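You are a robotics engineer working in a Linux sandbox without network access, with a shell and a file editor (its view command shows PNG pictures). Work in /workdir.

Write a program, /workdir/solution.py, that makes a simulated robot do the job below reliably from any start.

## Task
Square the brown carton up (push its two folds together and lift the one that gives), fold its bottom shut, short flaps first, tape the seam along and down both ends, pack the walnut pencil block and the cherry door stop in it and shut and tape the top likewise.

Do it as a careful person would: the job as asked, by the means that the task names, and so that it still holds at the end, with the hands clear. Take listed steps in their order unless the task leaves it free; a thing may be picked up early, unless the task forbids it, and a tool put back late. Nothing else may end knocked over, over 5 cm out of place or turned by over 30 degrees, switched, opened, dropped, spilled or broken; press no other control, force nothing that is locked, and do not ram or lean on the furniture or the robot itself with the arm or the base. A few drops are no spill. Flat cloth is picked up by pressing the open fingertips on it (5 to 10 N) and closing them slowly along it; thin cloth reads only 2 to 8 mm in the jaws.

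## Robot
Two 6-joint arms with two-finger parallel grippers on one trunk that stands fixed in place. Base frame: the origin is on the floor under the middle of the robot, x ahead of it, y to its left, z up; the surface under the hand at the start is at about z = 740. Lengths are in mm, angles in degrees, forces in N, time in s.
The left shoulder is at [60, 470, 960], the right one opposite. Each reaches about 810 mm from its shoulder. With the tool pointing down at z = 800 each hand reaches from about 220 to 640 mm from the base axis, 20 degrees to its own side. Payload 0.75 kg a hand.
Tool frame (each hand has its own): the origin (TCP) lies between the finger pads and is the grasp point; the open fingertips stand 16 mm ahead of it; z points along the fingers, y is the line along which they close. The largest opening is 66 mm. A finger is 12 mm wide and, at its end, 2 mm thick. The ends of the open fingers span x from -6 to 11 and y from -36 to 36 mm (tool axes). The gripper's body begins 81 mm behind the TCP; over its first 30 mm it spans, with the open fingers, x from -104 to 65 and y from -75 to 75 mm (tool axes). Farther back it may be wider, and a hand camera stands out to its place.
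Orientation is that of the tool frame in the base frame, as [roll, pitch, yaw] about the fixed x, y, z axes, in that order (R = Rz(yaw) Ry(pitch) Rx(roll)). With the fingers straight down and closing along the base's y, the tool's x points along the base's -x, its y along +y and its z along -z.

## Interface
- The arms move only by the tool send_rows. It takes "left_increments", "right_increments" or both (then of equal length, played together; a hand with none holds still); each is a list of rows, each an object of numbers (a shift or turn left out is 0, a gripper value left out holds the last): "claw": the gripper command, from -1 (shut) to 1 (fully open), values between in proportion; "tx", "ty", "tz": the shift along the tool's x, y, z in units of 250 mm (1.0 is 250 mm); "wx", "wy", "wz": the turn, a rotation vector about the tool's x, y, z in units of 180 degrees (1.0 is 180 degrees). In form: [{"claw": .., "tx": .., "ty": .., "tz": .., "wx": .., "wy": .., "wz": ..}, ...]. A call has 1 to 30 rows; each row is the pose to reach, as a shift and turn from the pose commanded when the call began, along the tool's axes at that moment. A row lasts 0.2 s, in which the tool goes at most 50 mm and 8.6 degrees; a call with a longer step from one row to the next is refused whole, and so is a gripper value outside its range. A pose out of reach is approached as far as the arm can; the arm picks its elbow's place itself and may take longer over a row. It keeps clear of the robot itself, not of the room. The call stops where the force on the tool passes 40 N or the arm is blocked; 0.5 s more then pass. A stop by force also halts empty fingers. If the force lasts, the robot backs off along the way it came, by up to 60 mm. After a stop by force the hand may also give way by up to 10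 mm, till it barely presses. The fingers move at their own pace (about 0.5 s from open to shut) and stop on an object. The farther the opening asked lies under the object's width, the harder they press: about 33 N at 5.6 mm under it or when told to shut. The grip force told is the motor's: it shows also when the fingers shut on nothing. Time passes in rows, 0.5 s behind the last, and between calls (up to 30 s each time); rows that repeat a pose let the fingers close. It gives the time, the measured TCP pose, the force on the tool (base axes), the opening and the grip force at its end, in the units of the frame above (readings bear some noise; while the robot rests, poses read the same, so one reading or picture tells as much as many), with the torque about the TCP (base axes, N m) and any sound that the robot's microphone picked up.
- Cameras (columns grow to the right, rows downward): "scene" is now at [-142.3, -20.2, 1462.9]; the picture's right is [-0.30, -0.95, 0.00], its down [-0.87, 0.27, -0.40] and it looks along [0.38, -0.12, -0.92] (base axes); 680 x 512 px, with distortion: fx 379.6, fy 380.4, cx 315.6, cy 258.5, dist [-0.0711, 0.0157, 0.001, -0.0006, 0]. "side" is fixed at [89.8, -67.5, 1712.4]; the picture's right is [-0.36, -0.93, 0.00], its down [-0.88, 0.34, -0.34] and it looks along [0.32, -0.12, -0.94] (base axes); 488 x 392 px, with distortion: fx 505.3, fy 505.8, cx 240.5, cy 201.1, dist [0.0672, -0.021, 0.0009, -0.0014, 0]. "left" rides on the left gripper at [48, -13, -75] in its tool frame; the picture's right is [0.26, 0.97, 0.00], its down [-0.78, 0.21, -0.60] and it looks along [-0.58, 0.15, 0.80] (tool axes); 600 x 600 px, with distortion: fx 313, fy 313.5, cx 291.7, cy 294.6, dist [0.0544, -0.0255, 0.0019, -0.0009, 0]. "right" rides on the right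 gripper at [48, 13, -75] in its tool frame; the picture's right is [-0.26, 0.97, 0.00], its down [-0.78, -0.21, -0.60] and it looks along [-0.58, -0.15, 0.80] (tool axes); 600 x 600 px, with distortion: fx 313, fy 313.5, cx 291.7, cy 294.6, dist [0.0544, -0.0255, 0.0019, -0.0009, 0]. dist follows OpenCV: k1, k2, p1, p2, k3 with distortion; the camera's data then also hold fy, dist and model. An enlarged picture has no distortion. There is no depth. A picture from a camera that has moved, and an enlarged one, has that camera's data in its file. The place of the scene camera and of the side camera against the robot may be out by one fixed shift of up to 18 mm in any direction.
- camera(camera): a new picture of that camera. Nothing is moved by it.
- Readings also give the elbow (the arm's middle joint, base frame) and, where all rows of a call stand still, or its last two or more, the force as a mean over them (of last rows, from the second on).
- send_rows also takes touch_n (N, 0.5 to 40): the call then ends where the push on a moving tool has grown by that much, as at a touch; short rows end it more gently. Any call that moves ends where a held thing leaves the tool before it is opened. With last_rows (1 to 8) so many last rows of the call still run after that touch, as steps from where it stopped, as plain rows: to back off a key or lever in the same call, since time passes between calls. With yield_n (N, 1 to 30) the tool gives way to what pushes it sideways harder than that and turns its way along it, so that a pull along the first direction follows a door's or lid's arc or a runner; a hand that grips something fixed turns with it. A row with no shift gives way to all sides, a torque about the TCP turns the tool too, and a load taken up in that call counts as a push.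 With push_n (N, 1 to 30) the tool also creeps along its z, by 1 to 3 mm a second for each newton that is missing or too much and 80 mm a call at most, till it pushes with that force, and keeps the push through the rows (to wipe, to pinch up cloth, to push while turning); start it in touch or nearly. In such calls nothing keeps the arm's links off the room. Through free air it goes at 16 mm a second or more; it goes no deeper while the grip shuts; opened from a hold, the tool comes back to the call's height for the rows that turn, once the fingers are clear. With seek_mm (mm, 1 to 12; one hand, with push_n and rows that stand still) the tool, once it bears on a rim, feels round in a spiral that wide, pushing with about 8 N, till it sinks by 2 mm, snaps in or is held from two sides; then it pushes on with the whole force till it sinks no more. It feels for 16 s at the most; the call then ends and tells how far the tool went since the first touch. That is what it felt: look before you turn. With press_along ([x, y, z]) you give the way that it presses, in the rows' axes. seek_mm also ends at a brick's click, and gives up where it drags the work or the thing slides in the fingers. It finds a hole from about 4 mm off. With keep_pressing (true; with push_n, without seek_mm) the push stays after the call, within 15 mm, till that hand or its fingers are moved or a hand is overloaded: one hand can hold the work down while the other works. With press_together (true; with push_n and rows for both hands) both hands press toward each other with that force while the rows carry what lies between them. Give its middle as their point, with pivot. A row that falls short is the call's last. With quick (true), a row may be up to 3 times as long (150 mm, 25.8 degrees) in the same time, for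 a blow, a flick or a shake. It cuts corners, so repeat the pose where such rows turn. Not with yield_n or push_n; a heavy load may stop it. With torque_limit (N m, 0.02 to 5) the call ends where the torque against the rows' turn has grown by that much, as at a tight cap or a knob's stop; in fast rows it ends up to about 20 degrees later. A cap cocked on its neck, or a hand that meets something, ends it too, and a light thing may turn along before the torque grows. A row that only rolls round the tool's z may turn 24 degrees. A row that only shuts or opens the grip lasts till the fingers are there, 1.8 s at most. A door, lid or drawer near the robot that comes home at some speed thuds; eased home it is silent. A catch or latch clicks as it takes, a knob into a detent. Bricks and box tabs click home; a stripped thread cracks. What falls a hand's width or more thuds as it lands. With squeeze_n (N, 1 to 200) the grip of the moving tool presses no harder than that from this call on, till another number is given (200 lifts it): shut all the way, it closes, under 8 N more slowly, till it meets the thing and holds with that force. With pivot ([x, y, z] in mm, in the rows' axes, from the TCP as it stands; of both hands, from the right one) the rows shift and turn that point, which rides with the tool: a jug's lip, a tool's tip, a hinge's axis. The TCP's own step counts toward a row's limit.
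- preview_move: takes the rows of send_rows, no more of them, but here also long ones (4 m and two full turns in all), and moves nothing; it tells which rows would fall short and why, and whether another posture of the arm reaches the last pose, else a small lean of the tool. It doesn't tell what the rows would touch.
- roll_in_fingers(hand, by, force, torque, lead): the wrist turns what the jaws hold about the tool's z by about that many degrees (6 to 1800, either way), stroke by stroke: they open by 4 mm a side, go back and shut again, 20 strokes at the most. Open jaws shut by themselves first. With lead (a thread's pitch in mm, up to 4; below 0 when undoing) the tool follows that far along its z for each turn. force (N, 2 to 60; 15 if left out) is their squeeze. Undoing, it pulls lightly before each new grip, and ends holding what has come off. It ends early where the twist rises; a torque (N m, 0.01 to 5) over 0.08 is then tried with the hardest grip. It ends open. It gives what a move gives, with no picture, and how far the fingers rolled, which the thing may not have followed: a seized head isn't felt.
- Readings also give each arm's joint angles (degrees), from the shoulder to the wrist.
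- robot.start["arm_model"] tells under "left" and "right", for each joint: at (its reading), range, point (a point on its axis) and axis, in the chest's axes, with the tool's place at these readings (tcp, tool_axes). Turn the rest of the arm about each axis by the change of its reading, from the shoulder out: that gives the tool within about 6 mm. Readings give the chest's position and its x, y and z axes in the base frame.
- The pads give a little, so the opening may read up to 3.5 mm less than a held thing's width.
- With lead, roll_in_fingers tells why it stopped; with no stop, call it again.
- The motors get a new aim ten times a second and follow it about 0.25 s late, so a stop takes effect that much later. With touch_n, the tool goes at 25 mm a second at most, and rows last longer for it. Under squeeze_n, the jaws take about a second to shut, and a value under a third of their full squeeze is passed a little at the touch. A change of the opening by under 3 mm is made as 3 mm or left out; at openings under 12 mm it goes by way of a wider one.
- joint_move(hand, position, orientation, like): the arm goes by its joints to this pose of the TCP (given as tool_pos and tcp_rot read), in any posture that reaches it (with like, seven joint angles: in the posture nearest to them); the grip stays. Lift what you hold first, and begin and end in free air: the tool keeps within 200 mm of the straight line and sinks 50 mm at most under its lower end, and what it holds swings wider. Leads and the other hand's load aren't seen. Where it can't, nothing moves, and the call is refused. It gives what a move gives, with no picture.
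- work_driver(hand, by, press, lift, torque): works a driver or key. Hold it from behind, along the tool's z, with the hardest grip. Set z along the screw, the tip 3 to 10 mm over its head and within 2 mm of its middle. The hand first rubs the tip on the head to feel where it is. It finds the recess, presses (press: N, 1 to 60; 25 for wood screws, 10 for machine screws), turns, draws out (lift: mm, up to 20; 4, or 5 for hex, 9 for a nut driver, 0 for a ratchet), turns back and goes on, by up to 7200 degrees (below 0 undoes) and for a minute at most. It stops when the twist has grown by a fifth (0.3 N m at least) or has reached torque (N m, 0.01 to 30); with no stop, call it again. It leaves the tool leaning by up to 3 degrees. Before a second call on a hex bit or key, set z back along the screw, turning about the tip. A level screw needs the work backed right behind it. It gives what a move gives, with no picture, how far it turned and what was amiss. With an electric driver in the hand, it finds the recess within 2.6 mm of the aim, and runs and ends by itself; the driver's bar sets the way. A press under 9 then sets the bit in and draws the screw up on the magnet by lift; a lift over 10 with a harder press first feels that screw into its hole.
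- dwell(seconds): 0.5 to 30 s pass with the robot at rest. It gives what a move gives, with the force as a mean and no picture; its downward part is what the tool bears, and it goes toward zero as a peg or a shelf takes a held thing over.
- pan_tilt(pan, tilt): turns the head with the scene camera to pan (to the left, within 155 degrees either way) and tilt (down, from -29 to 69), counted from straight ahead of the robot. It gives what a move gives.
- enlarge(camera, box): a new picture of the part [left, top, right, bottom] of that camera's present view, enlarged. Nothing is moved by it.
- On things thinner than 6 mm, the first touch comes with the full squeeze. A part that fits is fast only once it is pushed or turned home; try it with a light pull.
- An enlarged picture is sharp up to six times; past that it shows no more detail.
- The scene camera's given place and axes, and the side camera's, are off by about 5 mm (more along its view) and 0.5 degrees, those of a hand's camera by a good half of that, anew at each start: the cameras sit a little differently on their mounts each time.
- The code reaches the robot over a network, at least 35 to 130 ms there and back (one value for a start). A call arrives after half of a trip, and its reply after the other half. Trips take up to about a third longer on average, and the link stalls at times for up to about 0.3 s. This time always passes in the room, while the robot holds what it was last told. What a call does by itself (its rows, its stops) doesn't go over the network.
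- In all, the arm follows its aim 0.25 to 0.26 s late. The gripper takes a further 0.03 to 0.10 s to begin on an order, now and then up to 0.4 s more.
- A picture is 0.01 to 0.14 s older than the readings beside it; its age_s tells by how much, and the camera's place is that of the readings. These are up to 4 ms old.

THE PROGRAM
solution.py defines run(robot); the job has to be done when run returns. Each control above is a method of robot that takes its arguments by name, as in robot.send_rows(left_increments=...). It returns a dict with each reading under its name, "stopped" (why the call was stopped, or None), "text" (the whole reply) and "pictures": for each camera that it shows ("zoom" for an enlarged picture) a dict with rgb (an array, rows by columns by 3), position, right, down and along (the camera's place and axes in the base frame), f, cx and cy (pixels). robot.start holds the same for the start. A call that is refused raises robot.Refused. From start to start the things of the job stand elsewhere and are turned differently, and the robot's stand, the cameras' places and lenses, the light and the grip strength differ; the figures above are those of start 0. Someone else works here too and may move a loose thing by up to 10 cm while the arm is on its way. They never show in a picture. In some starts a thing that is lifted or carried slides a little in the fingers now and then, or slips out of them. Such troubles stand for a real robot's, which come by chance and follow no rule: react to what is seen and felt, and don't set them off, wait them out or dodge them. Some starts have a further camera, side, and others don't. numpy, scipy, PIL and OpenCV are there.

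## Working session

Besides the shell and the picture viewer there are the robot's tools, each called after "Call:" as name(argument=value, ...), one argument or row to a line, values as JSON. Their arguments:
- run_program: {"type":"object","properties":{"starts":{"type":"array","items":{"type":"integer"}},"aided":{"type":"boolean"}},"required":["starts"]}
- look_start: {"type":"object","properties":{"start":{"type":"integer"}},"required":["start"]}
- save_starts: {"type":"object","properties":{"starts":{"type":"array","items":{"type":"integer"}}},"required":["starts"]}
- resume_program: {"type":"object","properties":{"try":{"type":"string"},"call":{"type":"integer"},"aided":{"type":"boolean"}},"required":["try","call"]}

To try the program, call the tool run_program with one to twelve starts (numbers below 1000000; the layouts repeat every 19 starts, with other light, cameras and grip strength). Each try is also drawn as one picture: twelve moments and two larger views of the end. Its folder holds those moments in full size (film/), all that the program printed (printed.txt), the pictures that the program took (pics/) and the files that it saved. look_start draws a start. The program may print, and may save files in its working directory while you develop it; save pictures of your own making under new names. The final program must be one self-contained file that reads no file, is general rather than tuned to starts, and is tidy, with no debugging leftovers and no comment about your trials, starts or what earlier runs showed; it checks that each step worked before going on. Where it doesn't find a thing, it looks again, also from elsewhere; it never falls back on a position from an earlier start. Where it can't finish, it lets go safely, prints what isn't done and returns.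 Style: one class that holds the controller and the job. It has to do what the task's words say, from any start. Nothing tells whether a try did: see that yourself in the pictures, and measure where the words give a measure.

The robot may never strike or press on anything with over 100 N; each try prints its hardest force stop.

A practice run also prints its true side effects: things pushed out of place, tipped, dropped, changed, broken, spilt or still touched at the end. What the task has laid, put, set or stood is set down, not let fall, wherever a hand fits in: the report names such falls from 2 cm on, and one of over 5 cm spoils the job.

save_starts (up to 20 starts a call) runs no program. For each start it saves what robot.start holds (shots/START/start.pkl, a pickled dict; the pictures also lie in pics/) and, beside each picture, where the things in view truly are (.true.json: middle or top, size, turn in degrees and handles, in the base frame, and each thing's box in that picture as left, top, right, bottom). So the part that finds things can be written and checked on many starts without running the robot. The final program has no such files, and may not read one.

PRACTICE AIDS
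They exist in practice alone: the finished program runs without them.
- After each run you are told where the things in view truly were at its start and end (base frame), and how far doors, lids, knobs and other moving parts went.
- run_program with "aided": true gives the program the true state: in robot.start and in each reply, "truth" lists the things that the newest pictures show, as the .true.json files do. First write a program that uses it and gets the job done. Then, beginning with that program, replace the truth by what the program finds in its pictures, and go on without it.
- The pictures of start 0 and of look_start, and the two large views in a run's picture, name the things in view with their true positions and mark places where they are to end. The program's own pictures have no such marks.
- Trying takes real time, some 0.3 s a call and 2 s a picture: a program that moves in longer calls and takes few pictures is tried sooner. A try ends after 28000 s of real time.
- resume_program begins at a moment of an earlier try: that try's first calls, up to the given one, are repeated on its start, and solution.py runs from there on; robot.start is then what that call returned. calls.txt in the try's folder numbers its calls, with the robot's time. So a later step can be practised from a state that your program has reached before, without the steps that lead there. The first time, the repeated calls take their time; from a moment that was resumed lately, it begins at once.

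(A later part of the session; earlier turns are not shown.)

```bash
cd /workdir; ls; wc -l src/*; cat dev/b.sh; ls runs | tail -8
```

```text
dev
pics
runs
shots
solution.py
src
start0
  219 src/p1.py
  352 src/p2.py
  320 src/p3.py
  157 src/p4.py
  308 src/p5.py
  274 src/p6.py
  139 src/p7.py
   70 src/p9.py
 1839 total
#!/bin/bash
# b.sh 'python settings' [run/state]
cd /workdir; cat src/p[1-9].py dev/dv.py > solution.py
echo "STATE=None; AT=None; FAILS=9; SPLIT=(); WATCH=(); BOX=[150,110,460,343]; KEEP=1; TRACE=(); PEEK=(); QUIET=(); UNTIL=(99,0); $1" >> solution.py
if [ -n "$2" ]; then echo "STATE='$(base64 -w0 runs/$2.pkl)'" >> solution.py; python3 -c "import pickle;print('call',pickle.load(open('runs/$2.pkl','rb'))['n'])"; fi
python3 -c "import ast;ast.parse(open('/workdir/solution.py').read())"
071_start10
072_start10
073_start10
074_start10
075_start10
076_start10
077_start10
078_start10
```

```bash
cd /workdir; cat src/p9.py; cat dev/dv.py
```

```text
    # ------------------------------------------------------------ the job

    def withdraw(self, hand):
        """Take a hand away from what it touches; what it truly holds, it keeps."""
        if self.width(hand) < 12:
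            self.held[hand] = None
        pinching = not self.held[hand] and not self.opening[hand] and self.width(hand) > .8
        self.follow({hand: [self.joints(hand)] * 3}, {hand: np.zeros(3)}, {hand: self.width(hand) + 26} if pinching else None)
        start = self.aim(hand)
        if self.clearances(hand, [self.goal[hand]], self.obstacles(hand))[0] < CLEARANCE:
            ways = [[start, shifted(start, up * UP - back * start[1][:, 2])] for back, up in ((70, 10), (50, 50), (0, 80), (40, 130), (30, 0))]
            tracks = [tracks[hand] for tracks in (self.tracks({hand: way}, 12) for way in ways) if tracks]
            if tracks:
                self.follow({hand: max(tracks, key=lambda track: np.minimum(self.clearances(hand, track, self.obstacles(hand)), 30).mean())})

    def put_away(self):
        """Set down what the hands hold, and take them clear."""
        if self.holds('right') == 'tape gun':
            self.put_gun_back()
        for hand in HANDS:
            if self.held[hand]:
                self.set_down(hand, self.taken_at[hand])
        self.park()

    def back_off(self):
        """After a mishap: come clear of everything, as far as that can be done."""
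        for step in [functools.partial(self.withdraw, hand) for hand in ('right', 'left')] + [self.put_away] * 2:
            try:
                step()
            except (RuntimeError, self.robot.Refused) as trouble:
                print('While backing off:', trouble)

    def plan(self):
        """The stages of the job. Each step first looks at what is left to do, so a stage can be begun again."""
        def sealing(end):
            tape = (self.shut_long_flaps, self.take_gun, self.tape_half)
            return [('fold the short %s flaps' % end, self.crease_short_flaps, self.fold_short_flaps),
                    ('shut the %s and tape half of it' % end, self.fold_near_flap, self.fold_far_flap, *tape),
                    ('put the tape gun back', self.return_gun),
                    ('tape the other half of the %s' % end, self.face_untaped_end, *tape),
                    ('put the tape gun back', self.return_gun)]

        return [('find the things', self.survey),
                ('calibrate the arms roughly', functools.partial(self.calibrate, 4)),
                ('bring the carton within reach', self.bring_near),
                ('calibrate the arms', functools.partial(self.calibrate, 8)),
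                ('square the carton up', self.pop_open, self.square),
                ('stand the carton on its top', self.stand_up),
                *sealing('bottom'),
                ('turn the carton over', self.roll_over, self.stand_up),
                ('pack the pencil block and the door stop', self.pack),
                *sealing('top'),
                ('leave the top sealed', functools.partial(self.check_tape, 'left', 'right'))]

    def run(self):
        stages = self.plan()
        for k, (words, *steps) in enumerate(stages):
            for _ in range(ATTEMPTS):
                try:
                    for step in steps:
                        step()
                    break
                except (RuntimeError, self.robot.Refused) as trouble:
                    print('Trying to %s: %s' % (words, trouble))
                    self.back_off()
            else:
                print('Not done: ' + '; '.join(stage[0] for stage in stages[k:]))
                return
        print('The carton is packed and taped.')


import pickle, base64, traceback, time
from PIL import Image
np.set_printoptions(precision=1,suppress=True,linewidth=220)
TRUE={'carton':'brown carton','pencil block':'walnut pencil block','door stop':'cherry door stop','tape gun':'red tape gun','leaflet':'carton leaflet'}
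FL=['brown carton left wall']+['brown carton %s %s flap'%(w,e) for e in('bottom','top') for w in('front','back','left','right')]
def ii(v): return str(np.rint(np.asarray(v,float)).astype(int).tolist()).replace(' ','')
class Dev(CartonPacker):
    def __init__(s,robot):
        s.n=0; s.truth={}; s.at=(0,0); s.rgb=None; s.k=0
        super().__init__(robot)
        if STATE:
            s.__dict__.update(pickle.loads(base64.b64decode(STATE))); s.at=AT or s.at
    def call(s,control,**a):
        s.n+=1; old=s.sounds; r=super().call(control,**a)
        if s.sounds!=old and old[-30:]!=s.sounds[-30:]: print('   ',s.n,s.sounds[len(old):][:80])
        for o in r.get('truth') or []: s.truth[o['name']]=dict(o,n=s.n)
        if control in('camera','enlarge'): s.rgb=r['pictures']['zoom' if control=='enlarge' else a['camera']]['rgb']
        if r.get('stopped'): print('STOP',s.n,r['stopped'])
        return r
    def view(s,*a,**k):
        v=super().view(*a,**k); v['rgb']=s.rgb; return v
    def overlay(s,v,th,name):
        im=v['rgb'].copy(); p=probe(v,lambda x,_:(th,s.camera_pose(v)),np.zeros(1),np.ones((1,1)))
        if p:
            for uv,t,h in zip(p['pixels'],p['along'],polish([p],np.zeros(1),1.5)[2]):
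                a,b=[tuple(((uv+k*t)*16).astype(int).tolist()) for k in(-2,2)]; cv2.line(im,a,b,(0,255,255) if h>.3 else (255,0,255),1,cv2.LINE_AA,4)
        cv2.putText(im,name,(5,20),0,.6,(255,255,0),2); Image.fromarray(im).save('v%s.jpg'%name,quality=88)
    def fitted(s,views,thing,spread):
        r=super().fitted(views,thing,spread); s.last=(views,)+r; return r
    def err(s,th):
        T=s.truth; name=th['name']; t=T.get(TRUE[name])
        if name=='carton':
            P=part_poses(th); e=[P[k][0]-T['brown carton %s wall'%w]['centre'] for k,w in((1,'back'),(2,'left'),(3,'right')) if T.get('brown carton %s wall'%w,{}).get('n',-9)>=s.n-2]
            return 'at %s yaw %d bends %s true %s err %s'%(ii(middle_of(th)),heading(th['pose'][1][:,0]),ii(th['bends']),s.angles(),' '.join(map(ii,e[-2:])))
        return 'at %s yaw %d'%(ii(th['pose'][0]),heading(th['pose'][1][:,0]))+(' err %s %d tilt %d/%d'%(ii(th['pose'][0]-t['centre']),wrap(heading(th['pose'][1][:,0])-t['yaw'],180),math.degrees(math.acos(np.clip(th['pose'][1][2,2],-1,1))),t['tilt']) if t and t['n']>=s.n-2 else '')
    def brief(s):
        if not WATCH: return s.angles()
        return ' '.join('%s y%d t%d'%(ii(t['centre']),t['yaw'],t.get('tilt',0)) for w in WATCH for t in [s.truth.get(TRUE.get(w,w))] if t and t['n']>=s.n)
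    def angles(s): return '['+','.join(str(round(s.truth[k]['now'])) if k in s.truth and s.truth[k]['n']>=s.n-2 else '?' for k in FL)+']'
    def see(s,name,*a,**k):
        guess=s.things[name]; ok=super().see(name,*a,**k); views,th,m=s.last
        if KEEP and (k.get('flaps',0)>5 or not ok): pickle.dump(dict(views=[dict(v,log=None) for v in views],guess=guess,k=k,errors=s.errors,true=s.angles()),open('k%04d.pkl'%s.n,'wb'))
        print('  %d see %s %.2f%s'%(s.n,name,m,'' if ok else ' FAIL'),s.err(th))
        for v in views: s.overlay(v,th,'%04d%s'%(s.n,v['camera'][0]))
        return ok
    def search(s,guesses,reach,turns,view,**k):
        ok=super().search(guesses,reach,turns,view,**k); name=guesses[0]['name']
        print('  %d search %s %s'%(s.n,name,'%.2f '%s.fitted([view],s.things[name],s.slack(s.things[name],.1,.1,.1,.1))[1]+s.err(s.things[name]) if ok else 'FAIL'))
        if view['camera']!='scene' or not ok:
            pickle.dump(dict(views=[dict(view,log=None)],guesses=guesses,errors=s.errors,things=s.things),open('q%04d.pkl'%s.n,'wb')); s.overlay(view,s.things[name] if ok else guesses[0],'%04d%s'%(s.n,view['camera'][0]))
        return ok
    def see_held(s,hand,*a,**k):
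        try: super().see_held(hand,*a,**k)
        finally:
            th=s.things[s.holds(hand)]; print('  %d held %.2f'%(s.n,s.last[2]),s.err(th),'in tool',ii(s.held[hand][1][0]),ii(turn_of(s.held[hand][1][1])),'pivot %d'%s.gun_pivot() if s.holds('right')=='tape gun' else '')
            for v in s.last[0]: s.overlay(v,th,'%04d%s'%(s.n,v['camera'][0]))
    def calibrate(s,c):
        super().calibrate(c); print('  cal',s.errors[:15],s.errors[15:30],s.errors[30:]); print('  ',s.err(s.things['carton']))
    def follow(s,tracks,push=None,opening=None):
        super().follow(tracks,push,opening)
        if s.step_name in TRACE and sys._getframe(1).f_code.co_name not in('travel','settle'):
            f=sys._getframe(1)
            while f.f_code.co_name in('move','nudge','bear','grip','relax','press','grasp'): f=f.f_back
            if f.f_code.co_name in QUIET: return
            if PEEK and f.f_code.co_name in PEEK:
                s.call('enlarge',camera='scene',box=BOX); Image.fromarray(s.rgb).save('p%04d.jpg'%s.n,quality=88)
            print('    %d %s:%d'%(s.n,f.f_code.co_name,f.f_lineno-f.f_code.co_firstlineno),*['%s%s o%s F%s w%d'%(h[0].upper(),ii(s.tip(h,s.pose(h))),ii(s.overshoot(h)),ii(s.reading[h+'_ft_force']),s.width(h)) for h in tracks],s.brief() if PEEK and f.f_code.co_name in PEEK else '')
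    def move(s,step=12,push=None,opening=None,**ways):
        if sys._getframe(1).f_code.co_name in SPLIT and all(isinstance(w,list) for w in ways.values()):
            for k in range(max(map(len,ways.values()))):
                super().move(step,push,opening,**{h:w[k] for h,w in ways.items()})
        else: super().move(step,push,opening,**ways)
    def save(s,tag):
        d={k:v for k,v in s.__dict__.items() if k not in('robot','rgb','last')}; d['reading']={k:v for k,v in s.reading.items() if k not in('pictures','truth')}
        if s.overview: d['overview']=dict(s.overview,rgb=None,log=np.zeros(s.overview['log'].shape[:2]+(0,)))
        pickle.dump(d,open('s_%s.pkl'%tag,'wb'))
    def go(s):
        fails=0
        for i,(words,*steps) in enumerate(s.plan()):
            for attempt in range(ATTEMPTS):
                try:
                    for j,step in enumerate(steps):
                        if (i,j)<s.at: continue
                        s.at=(i,j); s.step_name=getattr(step,'func',step).__name__; s.save('%d_%d%s'%(i,j,'abcd'[attempt].strip('a'))); print('== %d_%d %s call %d t %.0f cpu %.0f'%(i,j,s.step_name,s.n,s.reading['clock'],time.process_time()))
                        if (i,j)>=UNTIL: return
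                        step()
                    break
                except (RuntimeError,s.robot.Refused) as e:
                    s.call('camera',camera='scene'); Image.fromarray(s.rgb).save('fail%04d.jpg'%s.n); fails+=1
                    s.log.append('!! %d %d_%d %s %s %s'%(s.n,i,j,str(e)[:90],' '.join('%s:%d'%(t.name,t.lineno) for t in traceback.extract_tb(e.__traceback__)[1:4]),s.angles())); print(s.log[-1])
                    s.at=(i,0); s.save('fail%d'%s.n)
                    if fails>FAILS: return
                    s.step_name='back_off'; s.back_off()
            else: return
        s.at=(99,0); s.save('end')
    def report(s):
        print('\n'*3+'.'*1500); print(*s.log,sep='\n'); print('== end at',s.at,'call',s.n,'t %.0f'%s.reading['clock'])
import sys
def run(robot):
    d=Dev(robot); d.log=[]
    try: d.go()
    except Exception: d.log.append(traceback.format_exc()[-700:])
    d.report()
```

```bash
cd /workdir; cat src/p3.py
```

```text
# ---------------------------------------------------------------- the controller and the job

PARKED = {'left': tip_at(np.array([330., 330., 1000.]), pointing(-40, 70)),
          'right': tip_at(np.array([330., -600., 1000.]), pointing(0, 85))}
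CLEARANCE = 22.
# Where to search for each thing: the middle and usual yaw, how far from it, and the turns to try
SEARCH = {'leaflet': ((700, -150, -90), (200, 300), range(-36, 37, 6)),
          'carton': ((400, -180, -90), (240, 400), range(-72, 73, 6)),
          'tape gun': ((430, -500, 0), (240, 320), range(-80, 81, 8)),
          'pencil block': ((440, 50, 0), (260, 480), range(0, 180, 12)),
          'door stop': ((440, 50, 0), (260, 480), range(0, 360, 12))}
LEAST_MATCH = {'leaflet': .4, 'carton': .5, 'tape gun': .42, 'pencil block': .55, 'door stop': .55}
# Bearing, dip and roll of the hands for the calibration; they span the postures of the job
CALIBRATION_VIEWS = {'left': [(-70, 55, 0), (-80, 58, -85), (-105, 38, 0), (-70, 55, 70),
                              (-50, 75, 0), (-95, 30, -50), (-115, 55, 20), (-85, 42, 30)],
                     'right': [(0, 88, 0), (75, 55, 0), (90, 35, -80), (30, 50, 70),
                               (115, 55, 0), (50, 40, 0), (90, 70, -90), (65, 45, -90)]}
# Along each item: where it balances, and the ends by which it is lowered into the carton
ITEMS = {'pencil block': (0., -39., 39.), 'door stop': (-30., -44.)}
ATTEMPTS = 4


class CartonPacker:
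    """Moves the two arms, keeps track of the things, and does the job step by step."""

    def __init__(self, robot):
        self.robot, self.reading, self.sounds = robot, robot.start, ''
        self.errors, self.errors_cov = np.zeros(len(ERROR_SIZES)), np.diag(ERROR_SIZES ** 2)
        self.things, self.overview, self.taken_at = {}, None, {}
        self.gun_home, self.gun_out = None, False
        self.squared, self.taped, self.lifted, self.packed = False, set(), set(), set()
        self.opening = {hand: float(robot.start[hand + '_gripper_width']) for hand in HANDS}
        self.held = dict.fromkeys(HANDS)  # a thing's name and its pose in tool axes
        self.sent, self.goal, self.lean, self.trim, self.push = {}, {}, {}, {}, {}
        self.start_afresh()

    # ------------------------------------------------------------ readings

    def call(self, control, **arguments):
        reply = getattr(self.robot, control)(**arguments)
        if 'left_tool_pos' in reply:
            self.reading = reply
        self.sounds += ' '.join(line for line in reply.get('text', '').splitlines() if line.startswith('heard'))
        for hand in HANDS:
            if self.held[hand]:
                name, pose = self.held[hand]
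                self.things[name] = dict(self.things[name], pose=compose(self.pose(hand), pose))
        return reply

    def joints(self, hand):
        return np.delete(np.array(self.reading[hand + '_joint angles'], float), 2)

    def width(self, hand):
        return self.reading[hand + '_gripper_width']

    def read_pose(self, hand):
        R = Rotation.from_euler('xyz', self.reading[hand + '_tcp_rot'], degrees=True).as_matrix()
        return np.array(self.reading[hand + '_tool_pos'], float), R

    def arm(self, hand, joints, errors=None):
        """Where the tool and the joints truly are at these joint readings."""
        error = (self.errors if errors is None else errors)[ERRORS_OF[hand]]
        pose, points, axes = forward(hand, joints + error[:6])
        return shifted(pose, error[6:9]), points + error[6:9], axes

    def pose(self, hand):
        return self.arm(hand, self.joints(hand))[0]

    def joints_for(self, hand, pose):
        """The joint readings at which the tool truly has this pose; None if it is too far."""
        error = self.errors[ERRORS_OF[hand]]
        joints = inverse(hand, shifted(pose, -error[6:9]))
        return None if joints is None else joints - error[:6]

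    def start_afresh(self):
        """Take the present poses as the commanded ones, as the robot does at the start and after a stop."""
        for hand in HANDS:
            self.sent[hand], self.goal[hand] = self.read_pose(hand), self.joints(hand)
            self.lean[hand], self.trim[hand], self.push[hand] = np.zeros(6), np.zeros(6), np.zeros(3)

    def aim(self, hand):
        return self.arm(hand, self.goal[hand])[0]

    def holds(self, hand):
        return self.held[hand] and self.held[hand][0]

    def tip(self, hand, pose):
        """What a hand touches things with at this pose: its fingertips, or the tape gun's roller."""
        offset = compose(self.held[hand][1], (ROLLER, np.eye(3)))[0] if self.holds(hand) == 'tape gun' else 16 * UP
        return pose[0] + pose[1] @ offset

    def overshoot(self, hand):
        return self.tip(hand, self.pose(hand)) - self.tip(hand, self.aim(hand))

    # ------------------------------------------------------------ moving

    def commands(self, hand, track, push):
        """The poses to command so that the soft, rubbing joints follow a track while the tool's push goes over
        to the given one."""
        poses, before = [], self.push[hand]
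        for k, joints in enumerate(track):
            self.lean[hand] = np.clip(self.lean[hand] + (joints - self.goal[hand]) / .15, -1, 1)
            self.goal[hand], self.push[hand] = joints, before + (push - before) * (k + 1) / len(track)
            pose, points, axes = self.arm(hand, joints)
            falling, rising = JOINT_LAG.copy()
            falling[1] *= ((points[2] + 1.5 * points[3] - 2.5 * points[0]) @ np.cross(axes[1], UP)) / 1000
            lag = falling + (rising - falling) * (self.lean[hand] + 1) / 2
            torques = np.cross(axes, self.tip(hand, pose) - points) @ self.push[hand] / 1000
            order = joints - lag + self.trim[hand] + np.degrees(torques / JOINT_STIFFNESS)
            poses.append(forward(hand, np.clip(order, JOINT_RANGE[0] - [0, 0, 6, 0, 0, 0], JOINT_RANGE[1]))[0])
        return poses

    def follow(self, tracks, push=None, opening=None):
        """Play joint tracks of one or both hands. push and opening are given by hand; both last beyond the call."""
        count, push = max(map(len, tracks.values())), dict(self.push, **push or {})
        self.opening.update(opening or {})
        self.play({hand: self.commands(hand, track + track[-1:] * (count - len(track)), push[hand]) for hand, track in tracks.items()})

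    def play(self, orders):
        """Command lists of poses, by hand, in rows that are short enough."""
        rows = [{hand: self.sent[hand] for hand in orders}]
        for poses in zip(*orders.values()):
            legs = {hand: (rows[-1][hand], pose) for hand, pose in zip(orders, poses)}
            parts = max(self.steps(*leg, 45, 8) for leg in legs.values())
            rows += [{hand: between(*leg, (k + 1) / parts) for hand, leg in legs.items()} for k in range(parts)]
        for first in range(1, len(rows), 30):
            batch = rows[first:first + 30]
            stopped = self.call('send_rows', **{hand + '_increments': self.increments(hand, [row[hand] for row in batch])
                                                for hand in orders})['stopped']
            freed = re.search(r'row (\d+) \((\w+) hand\): the held thing left', stopped or '')
            if freed and self.opening[freed[2]]:  # open fingers were only wedged apart
                rest = {hand: [row.get(hand, self.sent[hand]) for row in rows[first + int(freed[1]) - 1:]] for hand in HANDS}
                self.sent = {hand: self.read_pose(hand) for hand in HANDS}
                return self.play(rest)
            if stopped:
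                self.start_afresh()
                raise RuntimeError('a move was stopped: ' + stopped)
            self.sent.update(batch[-1])

    def increments(self, hand, poses):
        rows, claw = [], 2 * self.opening[hand] / FULL_OPENING - 1
        for pose in poses:
            shift, R = compose(invert(self.sent[hand]), pose)
            values = np.r_[shift / 250, turn_of(R) / 180, np.clip(claw, -1, 1)].tolist()
            rows.append(dict(zip(('tx', 'ty', 'tz', 'wx', 'wy', 'wz', 'claw'), values)))
        return rows

    @staticmethod
    def steps(a, b, length, angle):
        return max(1, math.ceil(norm(b[0] - a[0]) / length), math.ceil(norm(turn_of(a[1].T @ b[1])) / angle))

    def tracks(self, ways, step):
        """Joint tracks along straight lines through each hand's poses, in step with each other; None if a hand
        can't follow its way."""
        tracks = {hand: [] for hand in ways}
        for k in range(max(map(len, ways.values())) - 1):
            legs = {hand: way[k:k + 2] for hand, way in ways.items() if k + 1 < len(way)}
            count = max(self.steps(*leg, step, min(6, step / 2)) for leg in legs.values())
            for hand, leg in legs.items():
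                tracks[hand] += [self.joints_for(hand, between(*leg, (j + 1) / count)) for j in range(count)]
        for track in tracks.values():
            if min(map(leeway, track)) < -1.5 or np.abs(np.diff(track, axis=0)).max(initial=0) > 60:
                return None
        return tracks

    def move(self, step=12, push=None, opening=None, **ways):
        """Move hands in straight lines to a pose, or through a list of poses; step is the way of a row."""
        ways = {hand: [self.aim(hand)] + (way if isinstance(way, list) else [way]) for hand, way in ways.items()}
        tracks = self.tracks(ways, step)
        if not tracks:
            raise RuntimeError('a move is out of reach')
        self.follow(tracks, push, opening)

    def nudge(self, step=12, push=None, **offsets):
        self.move(step, push, **{hand: shifted(self.aim(hand), offset) for hand, offset in offsets.items()})

    def bear(self, **pushes):
        """Change the force with which hands press, where they are."""
        self.follow({hand: [self.goal[hand]] * 3 for hand in pushes}, push=pushes)

    def grip(self, **openings):
        self.follow({hand: [self.goal[hand]] * 3 for hand in openings}, opening=openings)

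    def press(self, **pushes):
        """Press on what the hands are at, and move their aims to where it truly is; tells by how much, by hand."""
        self.bear(**pushes)
        moved = dict.fromkeys(pushes, np.zeros(3))
        for _ in range(4):
            offsets = {hand: unit(push) * (unit(push) @ self.overshoot(hand)) for hand, push in pushes.items()}
            if max(map(norm, offsets.values())) < 2:
                return moved
            self.nudge(4, **offsets)
            moved = {hand: moved[hand] + offsets[hand] for hand in pushes}
        raise RuntimeError('a hand found nothing to press on')

    def relax(self, step=12, opening=None, **ways):
        """Stop pressing, and then move away."""
        self.follow({hand: [self.goal[hand]] * 2 for hand in ways}, push=dict.fromkeys(ways, np.zeros(3)), opening=opening)
        self.move(step, **ways)

    def grasp(self, hand, least, most):
        self.grip(**{hand: 0.})
        if not least < self.width(hand) < most:
            raise RuntimeError('the %s hand missed its hold' % hand)

    def check_hold(self, hand):
        if self.width(hand) < 12:
            raise RuntimeError('the %s has slipped out of the hand' % self.holds(hand))

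    def settle(self, *hands):
        """In free air: take out what the joints still fall short of their goal."""
        for _ in range(3):
            off = [hand for hand in hands if self.steps(self.pose(hand), self.aim(hand), 1.5, .7) > 1]
            if not off:
                return
            for hand in off:
                short = self.goal[hand] - self.joints(hand)
                lean = np.where(np.abs(short) > .12, np.sign(short), self.lean[hand])
                self.trim[hand] = np.clip(self.trim[hand] + short * np.where(lean == self.lean[hand], 1, .3), -4, 4)
                self.lean[hand] = lean
            self.follow({hand: [self.goal[hand]] for hand in off})

    # ------------------------------------------------------------ keeping clear

    def arm_boxes(self, hand):
        pose, points, axes = self.arm(hand, self.joints(hand))
        return placed(pose, hand_boxes(hand, self.width(hand))) + limb_boxes(points, axes)

    def thing_boxes(self, *spared):
        """The room that the things take. Spare things by name, and the carton's bodies by number."""
        return [box for name, thing in self.things.items() if name not in spared
                for k, box in enumerate(boxes_of(thing)) if name != 'carton' or k not in spared]

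    def obstacles(self, hand, spared=()):
        """What a hand must keep clear of. Until the things are found, that is all the room they might take."""
        spared += (self.holds(hand),)
        boxes = [BASE_PLATE] + self.thing_boxes(*spared)
        boxes += [] if 'table' in spared else [TABLE_TOP]
        boxes += [] if 'arm' in spared else self.arm_boxes(HANDS[hand == 'left'])
        if 'leaflet' not in self.things:
            boxes += [block((150, 900), (-900, 900), (TABLE, 840)), block((660, 900), (-550, 250), (TABLE, 1010))]
        return boxes

    def clearances(self, hand, track, boxes, opening=None):
        """How near the hand, what it holds and the forearm come to the boxes at each point of a track."""
        points = hand_skin(hand, round(self.opening[hand] if opening is None else opening))
        if self.held[hand]:
            name, pose = self.held[hand]
            points = np.vstack([points, skin(boxes_of(dict(self.things[name], pose=pose)))])
        arms = [self.arm(hand, joints) for joints in track]
        forearms = [np.linspace(arm[1][2], arm[1][3], 12) for arm in arms]
        return np.minimum(distance([points @ R.T + p for (p, R), _, _ in arms], boxes), distance(forearms, boxes, 100.) - 36)

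    def ease(self, hand, way, spared=(), opening=None):
        """How well a hand can play a list of poses: 1 with room to spare in joints and space, 0 or less if not at all."""
        tracks = self.tracks({hand: way[:1] + way}, 35)
        if not tracks:
            return -1.
        track = np.array(tracks[hand])
        room = self.clearances(hand, track, self.obstacles(hand, spared), opening).min()
        return min(1., min(map(leeway, track)) / 10, (track[:, 4].min() - 6) / 14, (room - 2) / 16)

    def choose(self, hand, ways, spared=(), opening=None):
        """The first of the ways that a hand plays with ease, else the easiest; None if it can play none."""
        best, chosen = 0., None
        for way in ways:
            ease = self.ease(hand, way, spared, opening)
            if ease > best + .05 * bool(chosen):
                best, chosen = ease, way
            if best > .94:
                break
        return chosen

    def detours(self, hand, start, end):
        """Lists of joint readings to go by: none at first, then ever bolder ones, back from and above both ends."""
        yield []
        rng = np.random.default_rng(0)
        for boldness in np.linspace(.3, 1.5, 400):
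            vias = []
            for joints in (start, end):
                pose = self.arm(hand, joints)[0]
                offset = rng.uniform(0, 180) * UP - rng.uniform(0, 120) * pose[1][:, 2] + rng.normal(0, 50, 3) * LEVEL
                via = self.joints_for(hand, shifted(pose, boldness * offset))
                if leeway(via) > 0 and rng.random() < .8:
                    vias.append(via)
            yield vias

    def free_track(self, hand, stops, boxes, opening, step):
        """The joint track through these readings if it keeps clear, else None. Near its ends less room will do."""
        track = stops[:1]
        for a, b in zip(stops, stops[1:]):
            track += list(np.linspace(a, b, 3 + int(norm((b - a) * [10, 10, 8, 6, 6, 5]) / step))[1:])
        gone = np.r_[0, np.cumsum(norm(np.diff([self.arm(hand, joints)[0][0] for joints in track], axis=0)))]
        room = self.clearances(hand, track, boxes, opening)
        needed = np.minimum(max(room[0], 0) + .15 * gone, max(room[-1], 0) + .15 * (gone[-1] - gone)) - 3
        return track if (room >= np.minimum(needed, CLEARANCE))[1:-1].all() else None

    def travel(self, hand, pose, opening=None, exact=True):
        """Go to a pose through free air, around whatever is in the way."""
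        start, end = self.goal[hand], self.joints_for(hand, pose)
        if leeway(end) < 0:
            raise RuntimeError('the %s hand cannot reach' % hand)
        boxes, opening = self.obstacles(hand), self.opening[hand] if opening is None else opening
        for vias in self.detours(hand, start, end):
            track = self.free_track(hand, [start] + vias + [end], boxes, opening, 28)
            if track and self.free_track(hand, [start] + vias + [end], boxes, opening, 7):
                break
        else:
            raise RuntimeError('the %s hand finds no free way' % hand)
        self.trim[hand], self.push[hand] = np.zeros(6), np.zeros(3)
        closing = [start] * 2 * (opening < self.opening[hand] - 10)
        self.follow({hand: closing + track[1:-1] + [(track[-2] + 2 * end) / 3, end]}, opening={hand: opening})
        if exact:
            self.settle(hand)

    def park(self, *hands):
        for hand in hands or HANDS:
            if norm(self.aim(hand)[0] - PARKED[hand][0]) > 40:
                self.travel(hand, PARKED[hand], exact=False)
```

```bash
cd /workdir; cat src/p6.py
```

```text
    # ------------------------------------------------------------ shutting the flaps

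    def flaps(self, **slack):
        return mouth(self.find('carton', **dict(folds=2., flaps=10., **slack)))

    def crease_short_flaps(self):
        """Pinch each short flap and bend it in; pushing on upright ones would fold the whole carton flat."""
        for side in ('left', 'right'):
            flap = self.flaps()[side]
            if flap['angle'] > 12:
                continue

            def at(angle, back, lean):
                point, edgeward, _ = on_flap(flap, angle, 42 + back, -CARD / 2)
                return tip_at(point + 18 * ahead, frame(sin(lean) * ahead - cos(lean) * edgeward, -ahead))

            ahead, angles = unit(np.cross(flap['out'], UP)) * np.sign(flap['out'][1]), np.linspace(flap['angle'], 52, 7)
            way = self.choose('right', ([at(angles[0], 52, lean)] + [at(angle, 0, lean) for angle in angles]
                                        + [at(26, 0, lean), at(26, 56, lean)] for lean in (10, 15, 20, 25, 5)), ('carton',), 50)
            if not way:
                raise RuntimeError('a short flap is out of reach')
            self.travel('right', way[0], 50)
            self.still_there('carton')
            self.move(12, right=way[1])
            self.grasp('right', .8, 8)
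            self.move(8, {'right': -3 * UP}, right=way[2:-2])
            self.call('dwell', seconds=1.5)
            self.move(10, {'right': 0 * UP}, right=way[-2])
            self.grip(right=36.)
            self.expect({flap['index']: 23})
            self.move(15, right=way[-1])

    def fold_short_flaps(self):
        """Push both short flaps in at once, and hold them so far down that they stay level."""
        for attempt in range(5):
            flaps = self.flaps()
            start = min(flaps[hand]['angle'] for hand in HANDS)
            if start > 85 - 2 * attempt:
                return

            def at(hand, angle, off=0.):
                point, _, normal = on_flap(flaps[hand], angle, np.interp(angle, (30, 60, 110), (58, 48, 36)), off)
                return touching(point, normal, pointing(heading(-flaps[hand]['out']), np.interp(angle, (100, 135), (42, 57))))

            for hand in HANDS:
                self.travel(hand, at(hand, start, 22), 20)
            self.still_there('carton', flaps=10.)
            for angles in np.split(np.linspace(start, 134, 15), 3):
                self.move(8, {hand: -6 * on_flap(flaps[hand], angles[-1], 0)[2] for hand in HANDS},
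                          **{hand: [at(hand, angle) for angle in angles] for hand in HANDS})
            self.call('dwell', seconds=4)
            self.expect({flaps[hand]['index']: 88 for hand in HANDS})
            self.relax(**{hand: [at(hand, 110), at(hand, 85), at(hand, 60), at(hand, 20, 45)] for hand in HANDS})
        raise RuntimeError('the short flaps spring open')

    @staticmethod
    def pinching(flap, end, angle, back=0.):
        """The pose in which a hand pinches a long flap from its own end. Unlike a push, a pinch doesn't shove the light carton."""
        point, edgeward, _ = on_flap(flap, angle, 44, -CARD / 2)
        lean = 28 if end[1] > 0 else 20
        axes = frame(-cos(lean) * end - sin(lean) * edgeward, -np.sign(end[1]) * edgeward)
        return tip_at(point + 72 * end - back * axes[:, 2], axes)

    def fold_near_flap(self):
        """With the right hand on the short flaps, the left folds the near long flap over them."""
        flaps = self.flaps()
        if flaps['near']['angle'] > 30:
            return
        at = functools.partial(self.pinching, flaps['near'], flaps['left']['out'])
        hold = tip_at((flaps['left']['hinge'] + flaps['right']['hinge']) / 2 + 25 * flaps['far']['out'], frame(-UP, flaps['near']['out']))
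        self.travel('right', shifted(hold, 60 * UP), FULL_OPENING)
        self.travel('left', at(flaps['near']['angle'], 70), 46)
        self.still_there('carton', flaps=10.)
        self.move(8, {'right': -4 * UP}, right=shifted(hold, -5 * UP))
        self.move(12, left=at(flaps['near']['angle']))
        self.grasp('left', .8, 8)
        self.move(8, left=[at(angle) for angle in np.linspace(flaps['near']['angle'], 76, 7)[1:]])
        self.relax(20, right=shifted(hold, 110 * UP + 8 * flaps['far']['out']))
        self.move(8, left=at(64))
        self.expect({flaps['near']['index']: 60, flaps['left']['index']: 88, flaps['right']['index']: 88})

    def fold_far_flap(self):
        flaps = self.flaps()
        if flaps['far']['angle'] > 30:
            return
        at = functools.partial(self.pinching, flaps['far'], flaps['right']['out'])
        self.travel('right', at(flaps['far']['angle'], 70), 46)
        self.move(12, right=at(flaps['far']['angle']))
        self.grasp('right', .8, 8)
        self.move(8, right=[at(angle) for angle in np.linspace(flaps['far']['angle'], 72, 7)[1:]])
        self.call('dwell', seconds=2)
        self.release_flap('right', 'far')

    def release_flap(self, hand, side):
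        """Let a pinched long flap come back to where it rests, and only then let go; else it drags on a finger."""
        flaps = mouth(self.things['carton'])
        at = functools.partial(self.pinching, flaps[side], flaps[hand]['out'])
        self.move(8, **{hand: [at(58), at(44)]})
        self.grip(**{hand: 30.})
        self.expect({flaps[side]['index']: 38})
        self.move(15, **{hand: at(44, 75)})

    def shut_long_flaps(self):
        """Press the far flap down with the right hand, and let the left take over both."""
        flaps = self.flaps()
        far, left = flaps['far'], flaps['left']['out']
        if min(far['angle'], flaps['near']['angle']) < 25:
            raise RuntimeError('the long flaps spring open')
        if far['angle'] < 72:
            def at(angle, axes, off=0.):
                point, _, normal = on_flap(far, angle, np.interp(angle, (45, 90), (60, 48)), off)
                return touching(point - 15 * left, normal, axes)

            way = self.choose('right', ([at(far['angle'], axes, 20)] + [at(angle, axes) for angle in np.linspace(far['angle'], 90, 5)]
                                        for bearing in (110, 90, 70) for dip in (55, 65) for axes in [pointing(bearing, dip)]), ('carton',), 0)
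            if not way:
                raise RuntimeError('the far flap is out of reach')
            self.travel('right', way[0], 0)
            self.move(7, {'right': -8 * UP}, right=way[1:])
            self.press(right=-12 * UP)
            self.expect({far['index']: 90})
        if not self.opening['left'] and self.width('left') > .8:
            self.release_flap('left', 'near')
        self.hold_shut()
        if self.push['right'].any():
            self.relax(right=shifted(self.aim('right'), 60 * UP - 30 * left))

    def hold_shut(self):
        """Press the left hand's open fingertips on both long flaps, near the carton's left end."""
        flaps = self.flaps()
        near, left = flaps['near'], flaps['left']['out']
        axes = pointing(heading(-left), 35)

        def at(angle, off=0.):
            point = on_flap(near, angle, np.interp(angle, (30, 90), (58, 42.5)), off)[0]
            return tip_at(point + 82 * left, axes, 11, -34)

        start = min(near['angle'] - 8 * (near['angle'] < 72), flaps['far']['angle'], 88)
        self.travel('left', shifted(at(start, 14), 14 * UP), FULL_OPENING)
        self.move(7, {'left': -5 * UP}, left=[at(angle) for angle in np.linspace(start, 90, 5)])
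        self.press(left=-20 * UP)
        self.expect({near['index']: 90, flaps['far']['index']: 90})

    # ------------------------------------------------------------ taping

    def see_held(self, hand, pivots=(0,), cameras=('scene',)):
        """Note how the held thing sits in the fingers; it may have swung about the line along which they close."""
        (name, pose), tool = self.held[hand], self.pose(hand)
        views, tried = [self.view(camera, self.things[name]) for camera in (hand,) + cameras], []
        for pivot in pivots:
            guess = dict(self.things[name], pose=compose(tool, swung(pose, PADS, pivot * LEFT)))
            turns = tool[1] * [2., 5., 2.]
            spread = np.block([[tool[1] * [4., 1.5, 4.], np.cross(np.radians(turns.T), guess['pose'][0] - tool[0]).T], [np.zeros((3, 3)), turns]])
            tried.append(self.fitted(views, guess, spread))
        thing, match = max(tried, key=lambda found: found[1])
        if match < .6 * LEAST_MATCH[name]:
            raise RuntimeError('the %s is not to be seen in the hand' % name)
        self.things[name], self.held[hand] = thing, (name, compose(invert(tool), thing['pose']))

    def pick(self, hand, name, way, opening, least, most, centre=np.zeros(3)):
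        """Come along a way to a thing, and take hold of it. The jaws turn it square, with the given centre between them."""
        self.travel(hand, way[0], opening)
        self.still_there(name)
        self.move(10, **{hand: way[1]})
        self.settle(hand)
        self.grasp(hand, least, most)
        pose = compose(invert(self.pose(hand)), self.things[name]['pose'])
        across = pose[1][:, np.abs(pose[1][1]).argmax()]
        pose = swung(pose, PADS, np.degrees(np.cross(across * np.sign(across[1]), LEFT)))
        self.held[hand], self.taken_at[hand] = (name, shifted(pose, -LEFT * (pose[0] + pose[1] @ centre))), way[1]

    def gun_pivot(self):
        """How far the gun has swung in the fingers: 0 across them as it lay, 90 in line with them."""
        nose = self.held['right'][1][1][:, 0]
        return heading((-nose[0], nose[2]))

    def take_gun(self):
        """Take the tape gun by its handle, and let it swing down till it is in line with the fingers."""
        if not self.holds('right'):
            gun = self.find('tape gun')
            if not self.gun_home or not self.gun_out and self.steps(self.gun_home, gun['pose'], 30, 15) > 1:
                self.gun_home = gun['pose']  # if someone has moved it, that is its place now
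            hold = tip_at(compose(gun['pose'], (HANDLE, np.eye(3)))[0] * LEVEL + (TABLE + 8) * UP, pointing(heading(gun['pose'][1][:, 0]), 90))
            self.pick('right', 'tape gun', [shifted(hold, 65 * UP), hold], 56, 14, 30, HANDLE)
            self.gun_out = True
            self.nudge(14, right=290 * UP + 20 * gun['pose'][1][:, 0])
            self.check_hold('right')
            self.see_held('right', range(0, 81, 10), ())
        for _ in range(5):
            short = 90 - self.gun_pivot()
            if short < 4:
                return
            self.move(8, right=(self.aim('right')[0], self.aim('right')[1] @ spin(-min(short, 40) * LEFT)))
            self.see_held('right', np.linspace(0, min(short, 40), 4), ())
        raise RuntimeError('the tape gun does not swing into line')

    def put_gun_back(self):
        """Set the gun's nose on the table, and lower its handle while it swings back in the fingers."""
        self.see_held('right')
        upside_down = self.held['right'][1][1][1, 1] < 0
        pivot, nose = self.gun_pivot() - 180 * upside_down, compose(self.gun_home, (NOSE, np.eye(3)))[0]
        way = [compose(swung(self.gun_home, nose, 52 * share * self.gun_home[1][:, 1]),
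                       invert(swung(self.held['right'][1], PADS, (share - 1) * pivot * LEFT))) for share in np.linspace(1, 0, 9)]
        self.travel('right', shifted(way[0], 45 * UP))
        self.move(8, right=way[0])
        self.held['right'] = None
        self.things['tape gun'] = dict(self.things['tape gun'], pose=self.gun_home)
        self.move(10, right=way[1:])
        self.grip(right=56.)
        self.nudge(20, right=90 * UP)

    def return_gun(self):
        for _ in range(3):
            self.put_away()
            if self.steps(self.find('tape gun', shift=12., turn=6.)['pose'], self.gun_home, 30, 15) == 1:
                self.gun_out = False
                return
            self.take_gun()
        raise RuntimeError('the tape gun is not in its place')

    def check_tape(self, *ends):
        """See that the long flaps stay shut, and that the tape, yellower than the card, lies on both of them."""
        flaps = self.flaps()
        view, middle = self.view('scene', self.things['carton']), (flaps['near']['hinge'] + flaps['far']['hinge']) / 2
        for end in ends:
            points = middle + np.outer(np.arange(0, 96, 5), flaps[end]['out']) + np.outer((-8, 8, -50, 50), flaps['far']['out'])[:, None]
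            yellow = sample(view['log'], project(view['lens'], self.camera_pose(view), points))[..., 2]
            if (yellow[:2] - np.median(yellow[2:]) > .15).mean() < .85 or flaps['far']['angle'] < 80:
                raise RuntimeError('the tape does not hold the seam')

    def tape_half(self):
        """Tape the seam from its middle to the right end and down that wall, and tear the tape off."""
        flaps = self.flaps()
        if min(flaps[side]['angle'] for side in ('near', 'far')) < 82:
            raise RuntimeError('the long flaps are not shut')
        out = flaps['right']['out']
        edge = (flaps['near']['hinge'] + flaps['far']['hinge']) / 2 + (LONG + CARD) * out + CARD / 2 * UP

        def at(point, tilt):
            axes = spin(tilt * np.cross(UP, out)) @ np.column_stack([-UP, -out, np.cross(UP, out)])
            return compose((point - axes @ ROLLER, axes), invert(self.held['right'][1]))

        start = edge - (LONG + CARD + 9) * out + ROLLER_RADIUS * UP
        self.travel('right', at(start + 35 * UP, 20))
        self.see_held('right')
        self.move(8, right=at(start + 16 * UP, 20))
        self.settle('right')
        self.move(5, right=at(start, 20))
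        longer = self.press(right=-8 * UP)['right'] @ self.aim('right')[1]
        self.held['right'] = 'tape gun', shifted(self.held['right'][1], -longer)
        self.sounds = ''
        self.move(6, {'right': -9 * UP}, right=at(edge + ROLLER_RADIUS * UP - 22 * out, 20))
        self.move(4, right=at(edge + ROLLER_RADIUS * UP - (2 + np.clip(out @ self.overshoot('right'), -10, 15)) * out, 20))
        for angle in (30, 60, 90):
            normal = cos(angle) * UP + sin(angle) * out
            self.move(8, {'right': -8 * normal}, right=at(edge + ROLLER_RADIUS * normal, 20 + .72 * angle))
        edge = edge + self.press(right=-8 * out)['right']
        end = edge + ROLLER_RADIUS * out - 52 * UP
        self.move(5, right=at(end, 85))
        self.relax(8, right=at(end + 70 * out, 85))
        for away in (110, 150, 190):
            if 'snap' not in self.sounds:
                self.move(8, right=at(end + away * out, 85))
        self.relax(left=shifted(self.aim('left'), 70 * UP))
        self.park('left')
        self.check_tape('right')
        self.taped.add(flaps['right']['index'])

    def face_untaped_end(self):
        """Turn the carton so that an end that still needs tape is on the right."""
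        carton = self.find('carton', shift=12., turn=8.)
        end = next(flap for flap in map(mouth(carton).get, ('right', 'left')) if flap['index'] not in self.taped)
        self.swivel(heading(carton['pose'][1][:, 0]) - 90 - heading(end['out']), self.standing_place())
```

```bash
cd /workdir; dev/b.sh "FAILS=2" 078_start10/s_13_0
```

```text
call 741
```

Call:
resume_program(
  try="078_start10",
  call=741,
  aided=true,
)

```text
start 10: the program ran to its end; ended at 2033 s after 285 calls; force stops 0; side effects: none; picture: runs/079_start10/film.png
truly, at the start (base frame, mm): brown carton middle [396.0, -148.0, 742.0], turned -96.0 degrees; walnut pencil block middle [483.0, 112.0, 759.0], turned 60.0 degrees; brown carton inside top [351.0, -143.0, 818.0], turned -96.0 degrees; cherry door stop middle [347.0, 109.0, 757.0], turned 14.0 degrees; brown carton back wall middle [381.0, -297.0, 751.0], turned to 178.0 degrees (shut 90.0, open 0.0); brown carton left wall middle [399.0, -118.0, 748.0], turned to 2.0 degrees (shut 90.0, open 0.0); brown carton left bottom flap middle [314.0, -109.0, 748.0], turned to 0.0 degrees (shut 90.0, open 0.0); brown carton back bottom flap middle [293.0, -288.0, 751.0], turned to 0.0 degrees (shut 90.0, open 0.0); brown carton front bottom flap middle [307.0, -139.0, 742.0], turned to 0.0 degrees (shut 90.0, open 0.0); brown carton back top flap middle [469.0, -306.0, 751.0], turned to 0.0 degrees (shut 90.0, open 0.0); brown carton left top flap middle [483.0, -126.0, 748.0], turned to 0.0 degrees (shut 90.0, open 0.0); brown carton front top flap middle [484.0, -156.0, 742.0], turned to 0.0 degrees (shut 90.0, open 0.0); carton leaflet middle [714.0, -190.0, 873.0], turned -99.0 degrees; red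 tape gun middle [428.0, -499.0, 769.0], turned -1.0 degrees; blue buffing cloth middle [601.0, 355.0, 758.0], its own corners [[492.0, 326.0, 741.0], [600.0, 352.0, 741.0], [721.0, 422.0, 741.0], [624.0, 291.0, 741.0]], 26% lying open
truly, at the end (base frame, mm): brown carton middle [452.0, -149.0, 792.0], turned -93.0 degrees; walnut pencil block middle [368.0, -128.0, 765.0], turned 176.0 degrees; cherry door stop middle [365.0, -172.0, 763.0], turned -3.0 degrees; red tape gun middle [432.0, -490.0, 769.0], turned 5.0 degrees; blue buffing cloth middle [601.0, 355.0, 758.0], its own corners [[492.0, 326.0, 741.0], [600.0, 352.0, 741.0], [721.0, 422.0, 741.0], [624.0, 291.0, 741.0]], 26% lying open; brown carton right wall middle [370.0, -254.0, 792.0], turned to 88.7 degrees (shut 90.0, open 0.0); brown carton right top flap middle [371.0, -216.0, 839.0], turned to 90.0 degrees (shut 90.0, open 0.0); brown carton left wall middle [380.0, -41.0, 792.0], turned to 88.7 degrees (shut 90.0, open 0.0)
truly, parts that move: brown carton back wall turns from 90 (shut) to 0 (open) degrees: 178 at the start, 91.3 to 178 on the way, 91.3 at the end; brown carton left wall turns from 90 (shut) to 0 (open) degrees: 2 at the start, 2 to 88.7 on the way, 88.7 at the end; brown carton left bottom flap turns from 90 (shut) to 0 (open) degrees: 0 at the start, 0 to 90 on the way, 89.7 at the end; brown carton back bottom flap turns from 90 (shut) to 0 (open) degrees: 0 at the start, 0 to 90.3 on the way, 90 at the end; brown carton front bottom flap turns from 90 (shut) to 0 (open) degrees: 0 at the start, 0 to 90.3 on the way, 90 at the end; brown carton back top flap turns from 90 (shut) to 0 (open) degrees: 0 at the start, 0 to 90.3 on the way, 90.3 at the end; brown carton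 left top flap turns from 90 (shut) to 0 (open) degrees: 0 at the start, 0 to 136.8 on the way, 90 at the end; brown carton front top flap turns from 90 (shut) to 0 (open) degrees: 0 at the start, -0.4 to 90.3 on the way, 90.3 at the end
,-82,1] pivot 97
== 16_3 tape_half call 983 t 1945 cpu 43
  984 see carton 0.76 at [384,-147,793] yaw -92 bends [89,93,91,91,111,93,89,102,90] true [89,?,90,90,90,90,90,90,90] err [9,1,1] [9,1,1]
  991 held 0.67 at [383,-140,1041] yaw 85 err [8,2,-1] -3 tilt 89/90 in tool [4,18,104] [2,-83,1] pivot 96
    995 heard: rip
    996 heard: rip, rip, rip
    1002 heard: rip
    1003 heard: rip, snap, rip
  1010 see carton 0.66 at [384,-147,793] yaw -92 bends [89,93,91,91,111,90,87,123,90] true [89,?,90,?,90,90,90,90,90] err [9,1,1] [9,0,1]
== 17_0 return_gun call 1011 t 1997 cpu 47
  1013 held 0.54 at [380,-464,841] yaw 89 err [11,1,0] 0 tilt 89/89 in tool [5,7,108] [6,-82,-3] pivot 98
    1014 heard: snap
  1024 see tape gun 0.59 at [443,-490,768] yaw 5 err [11,0,-1] 0 tilt 0/0
== 18_0 check_tape call 1024 t 2031 cpu 50
  1025 see carton 0.68 at [384,-147,793] yaw -92 bends [88,93,91,91,111,93,87,123,90] true [89,?,?,?,?,?,?,?,90] err [9,1,1] [9,1,1]



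............................................................................................................................................................................................................................................................................................................................................................................................................................................................................................................................................................................................................................................................................................................................................................................................................................................................................................................................................................................................................................................................................................................................................................................................................................................................................................................................................................................................................................................................................................................................................................

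== end at (99, 0) call 1026 t 2031
```

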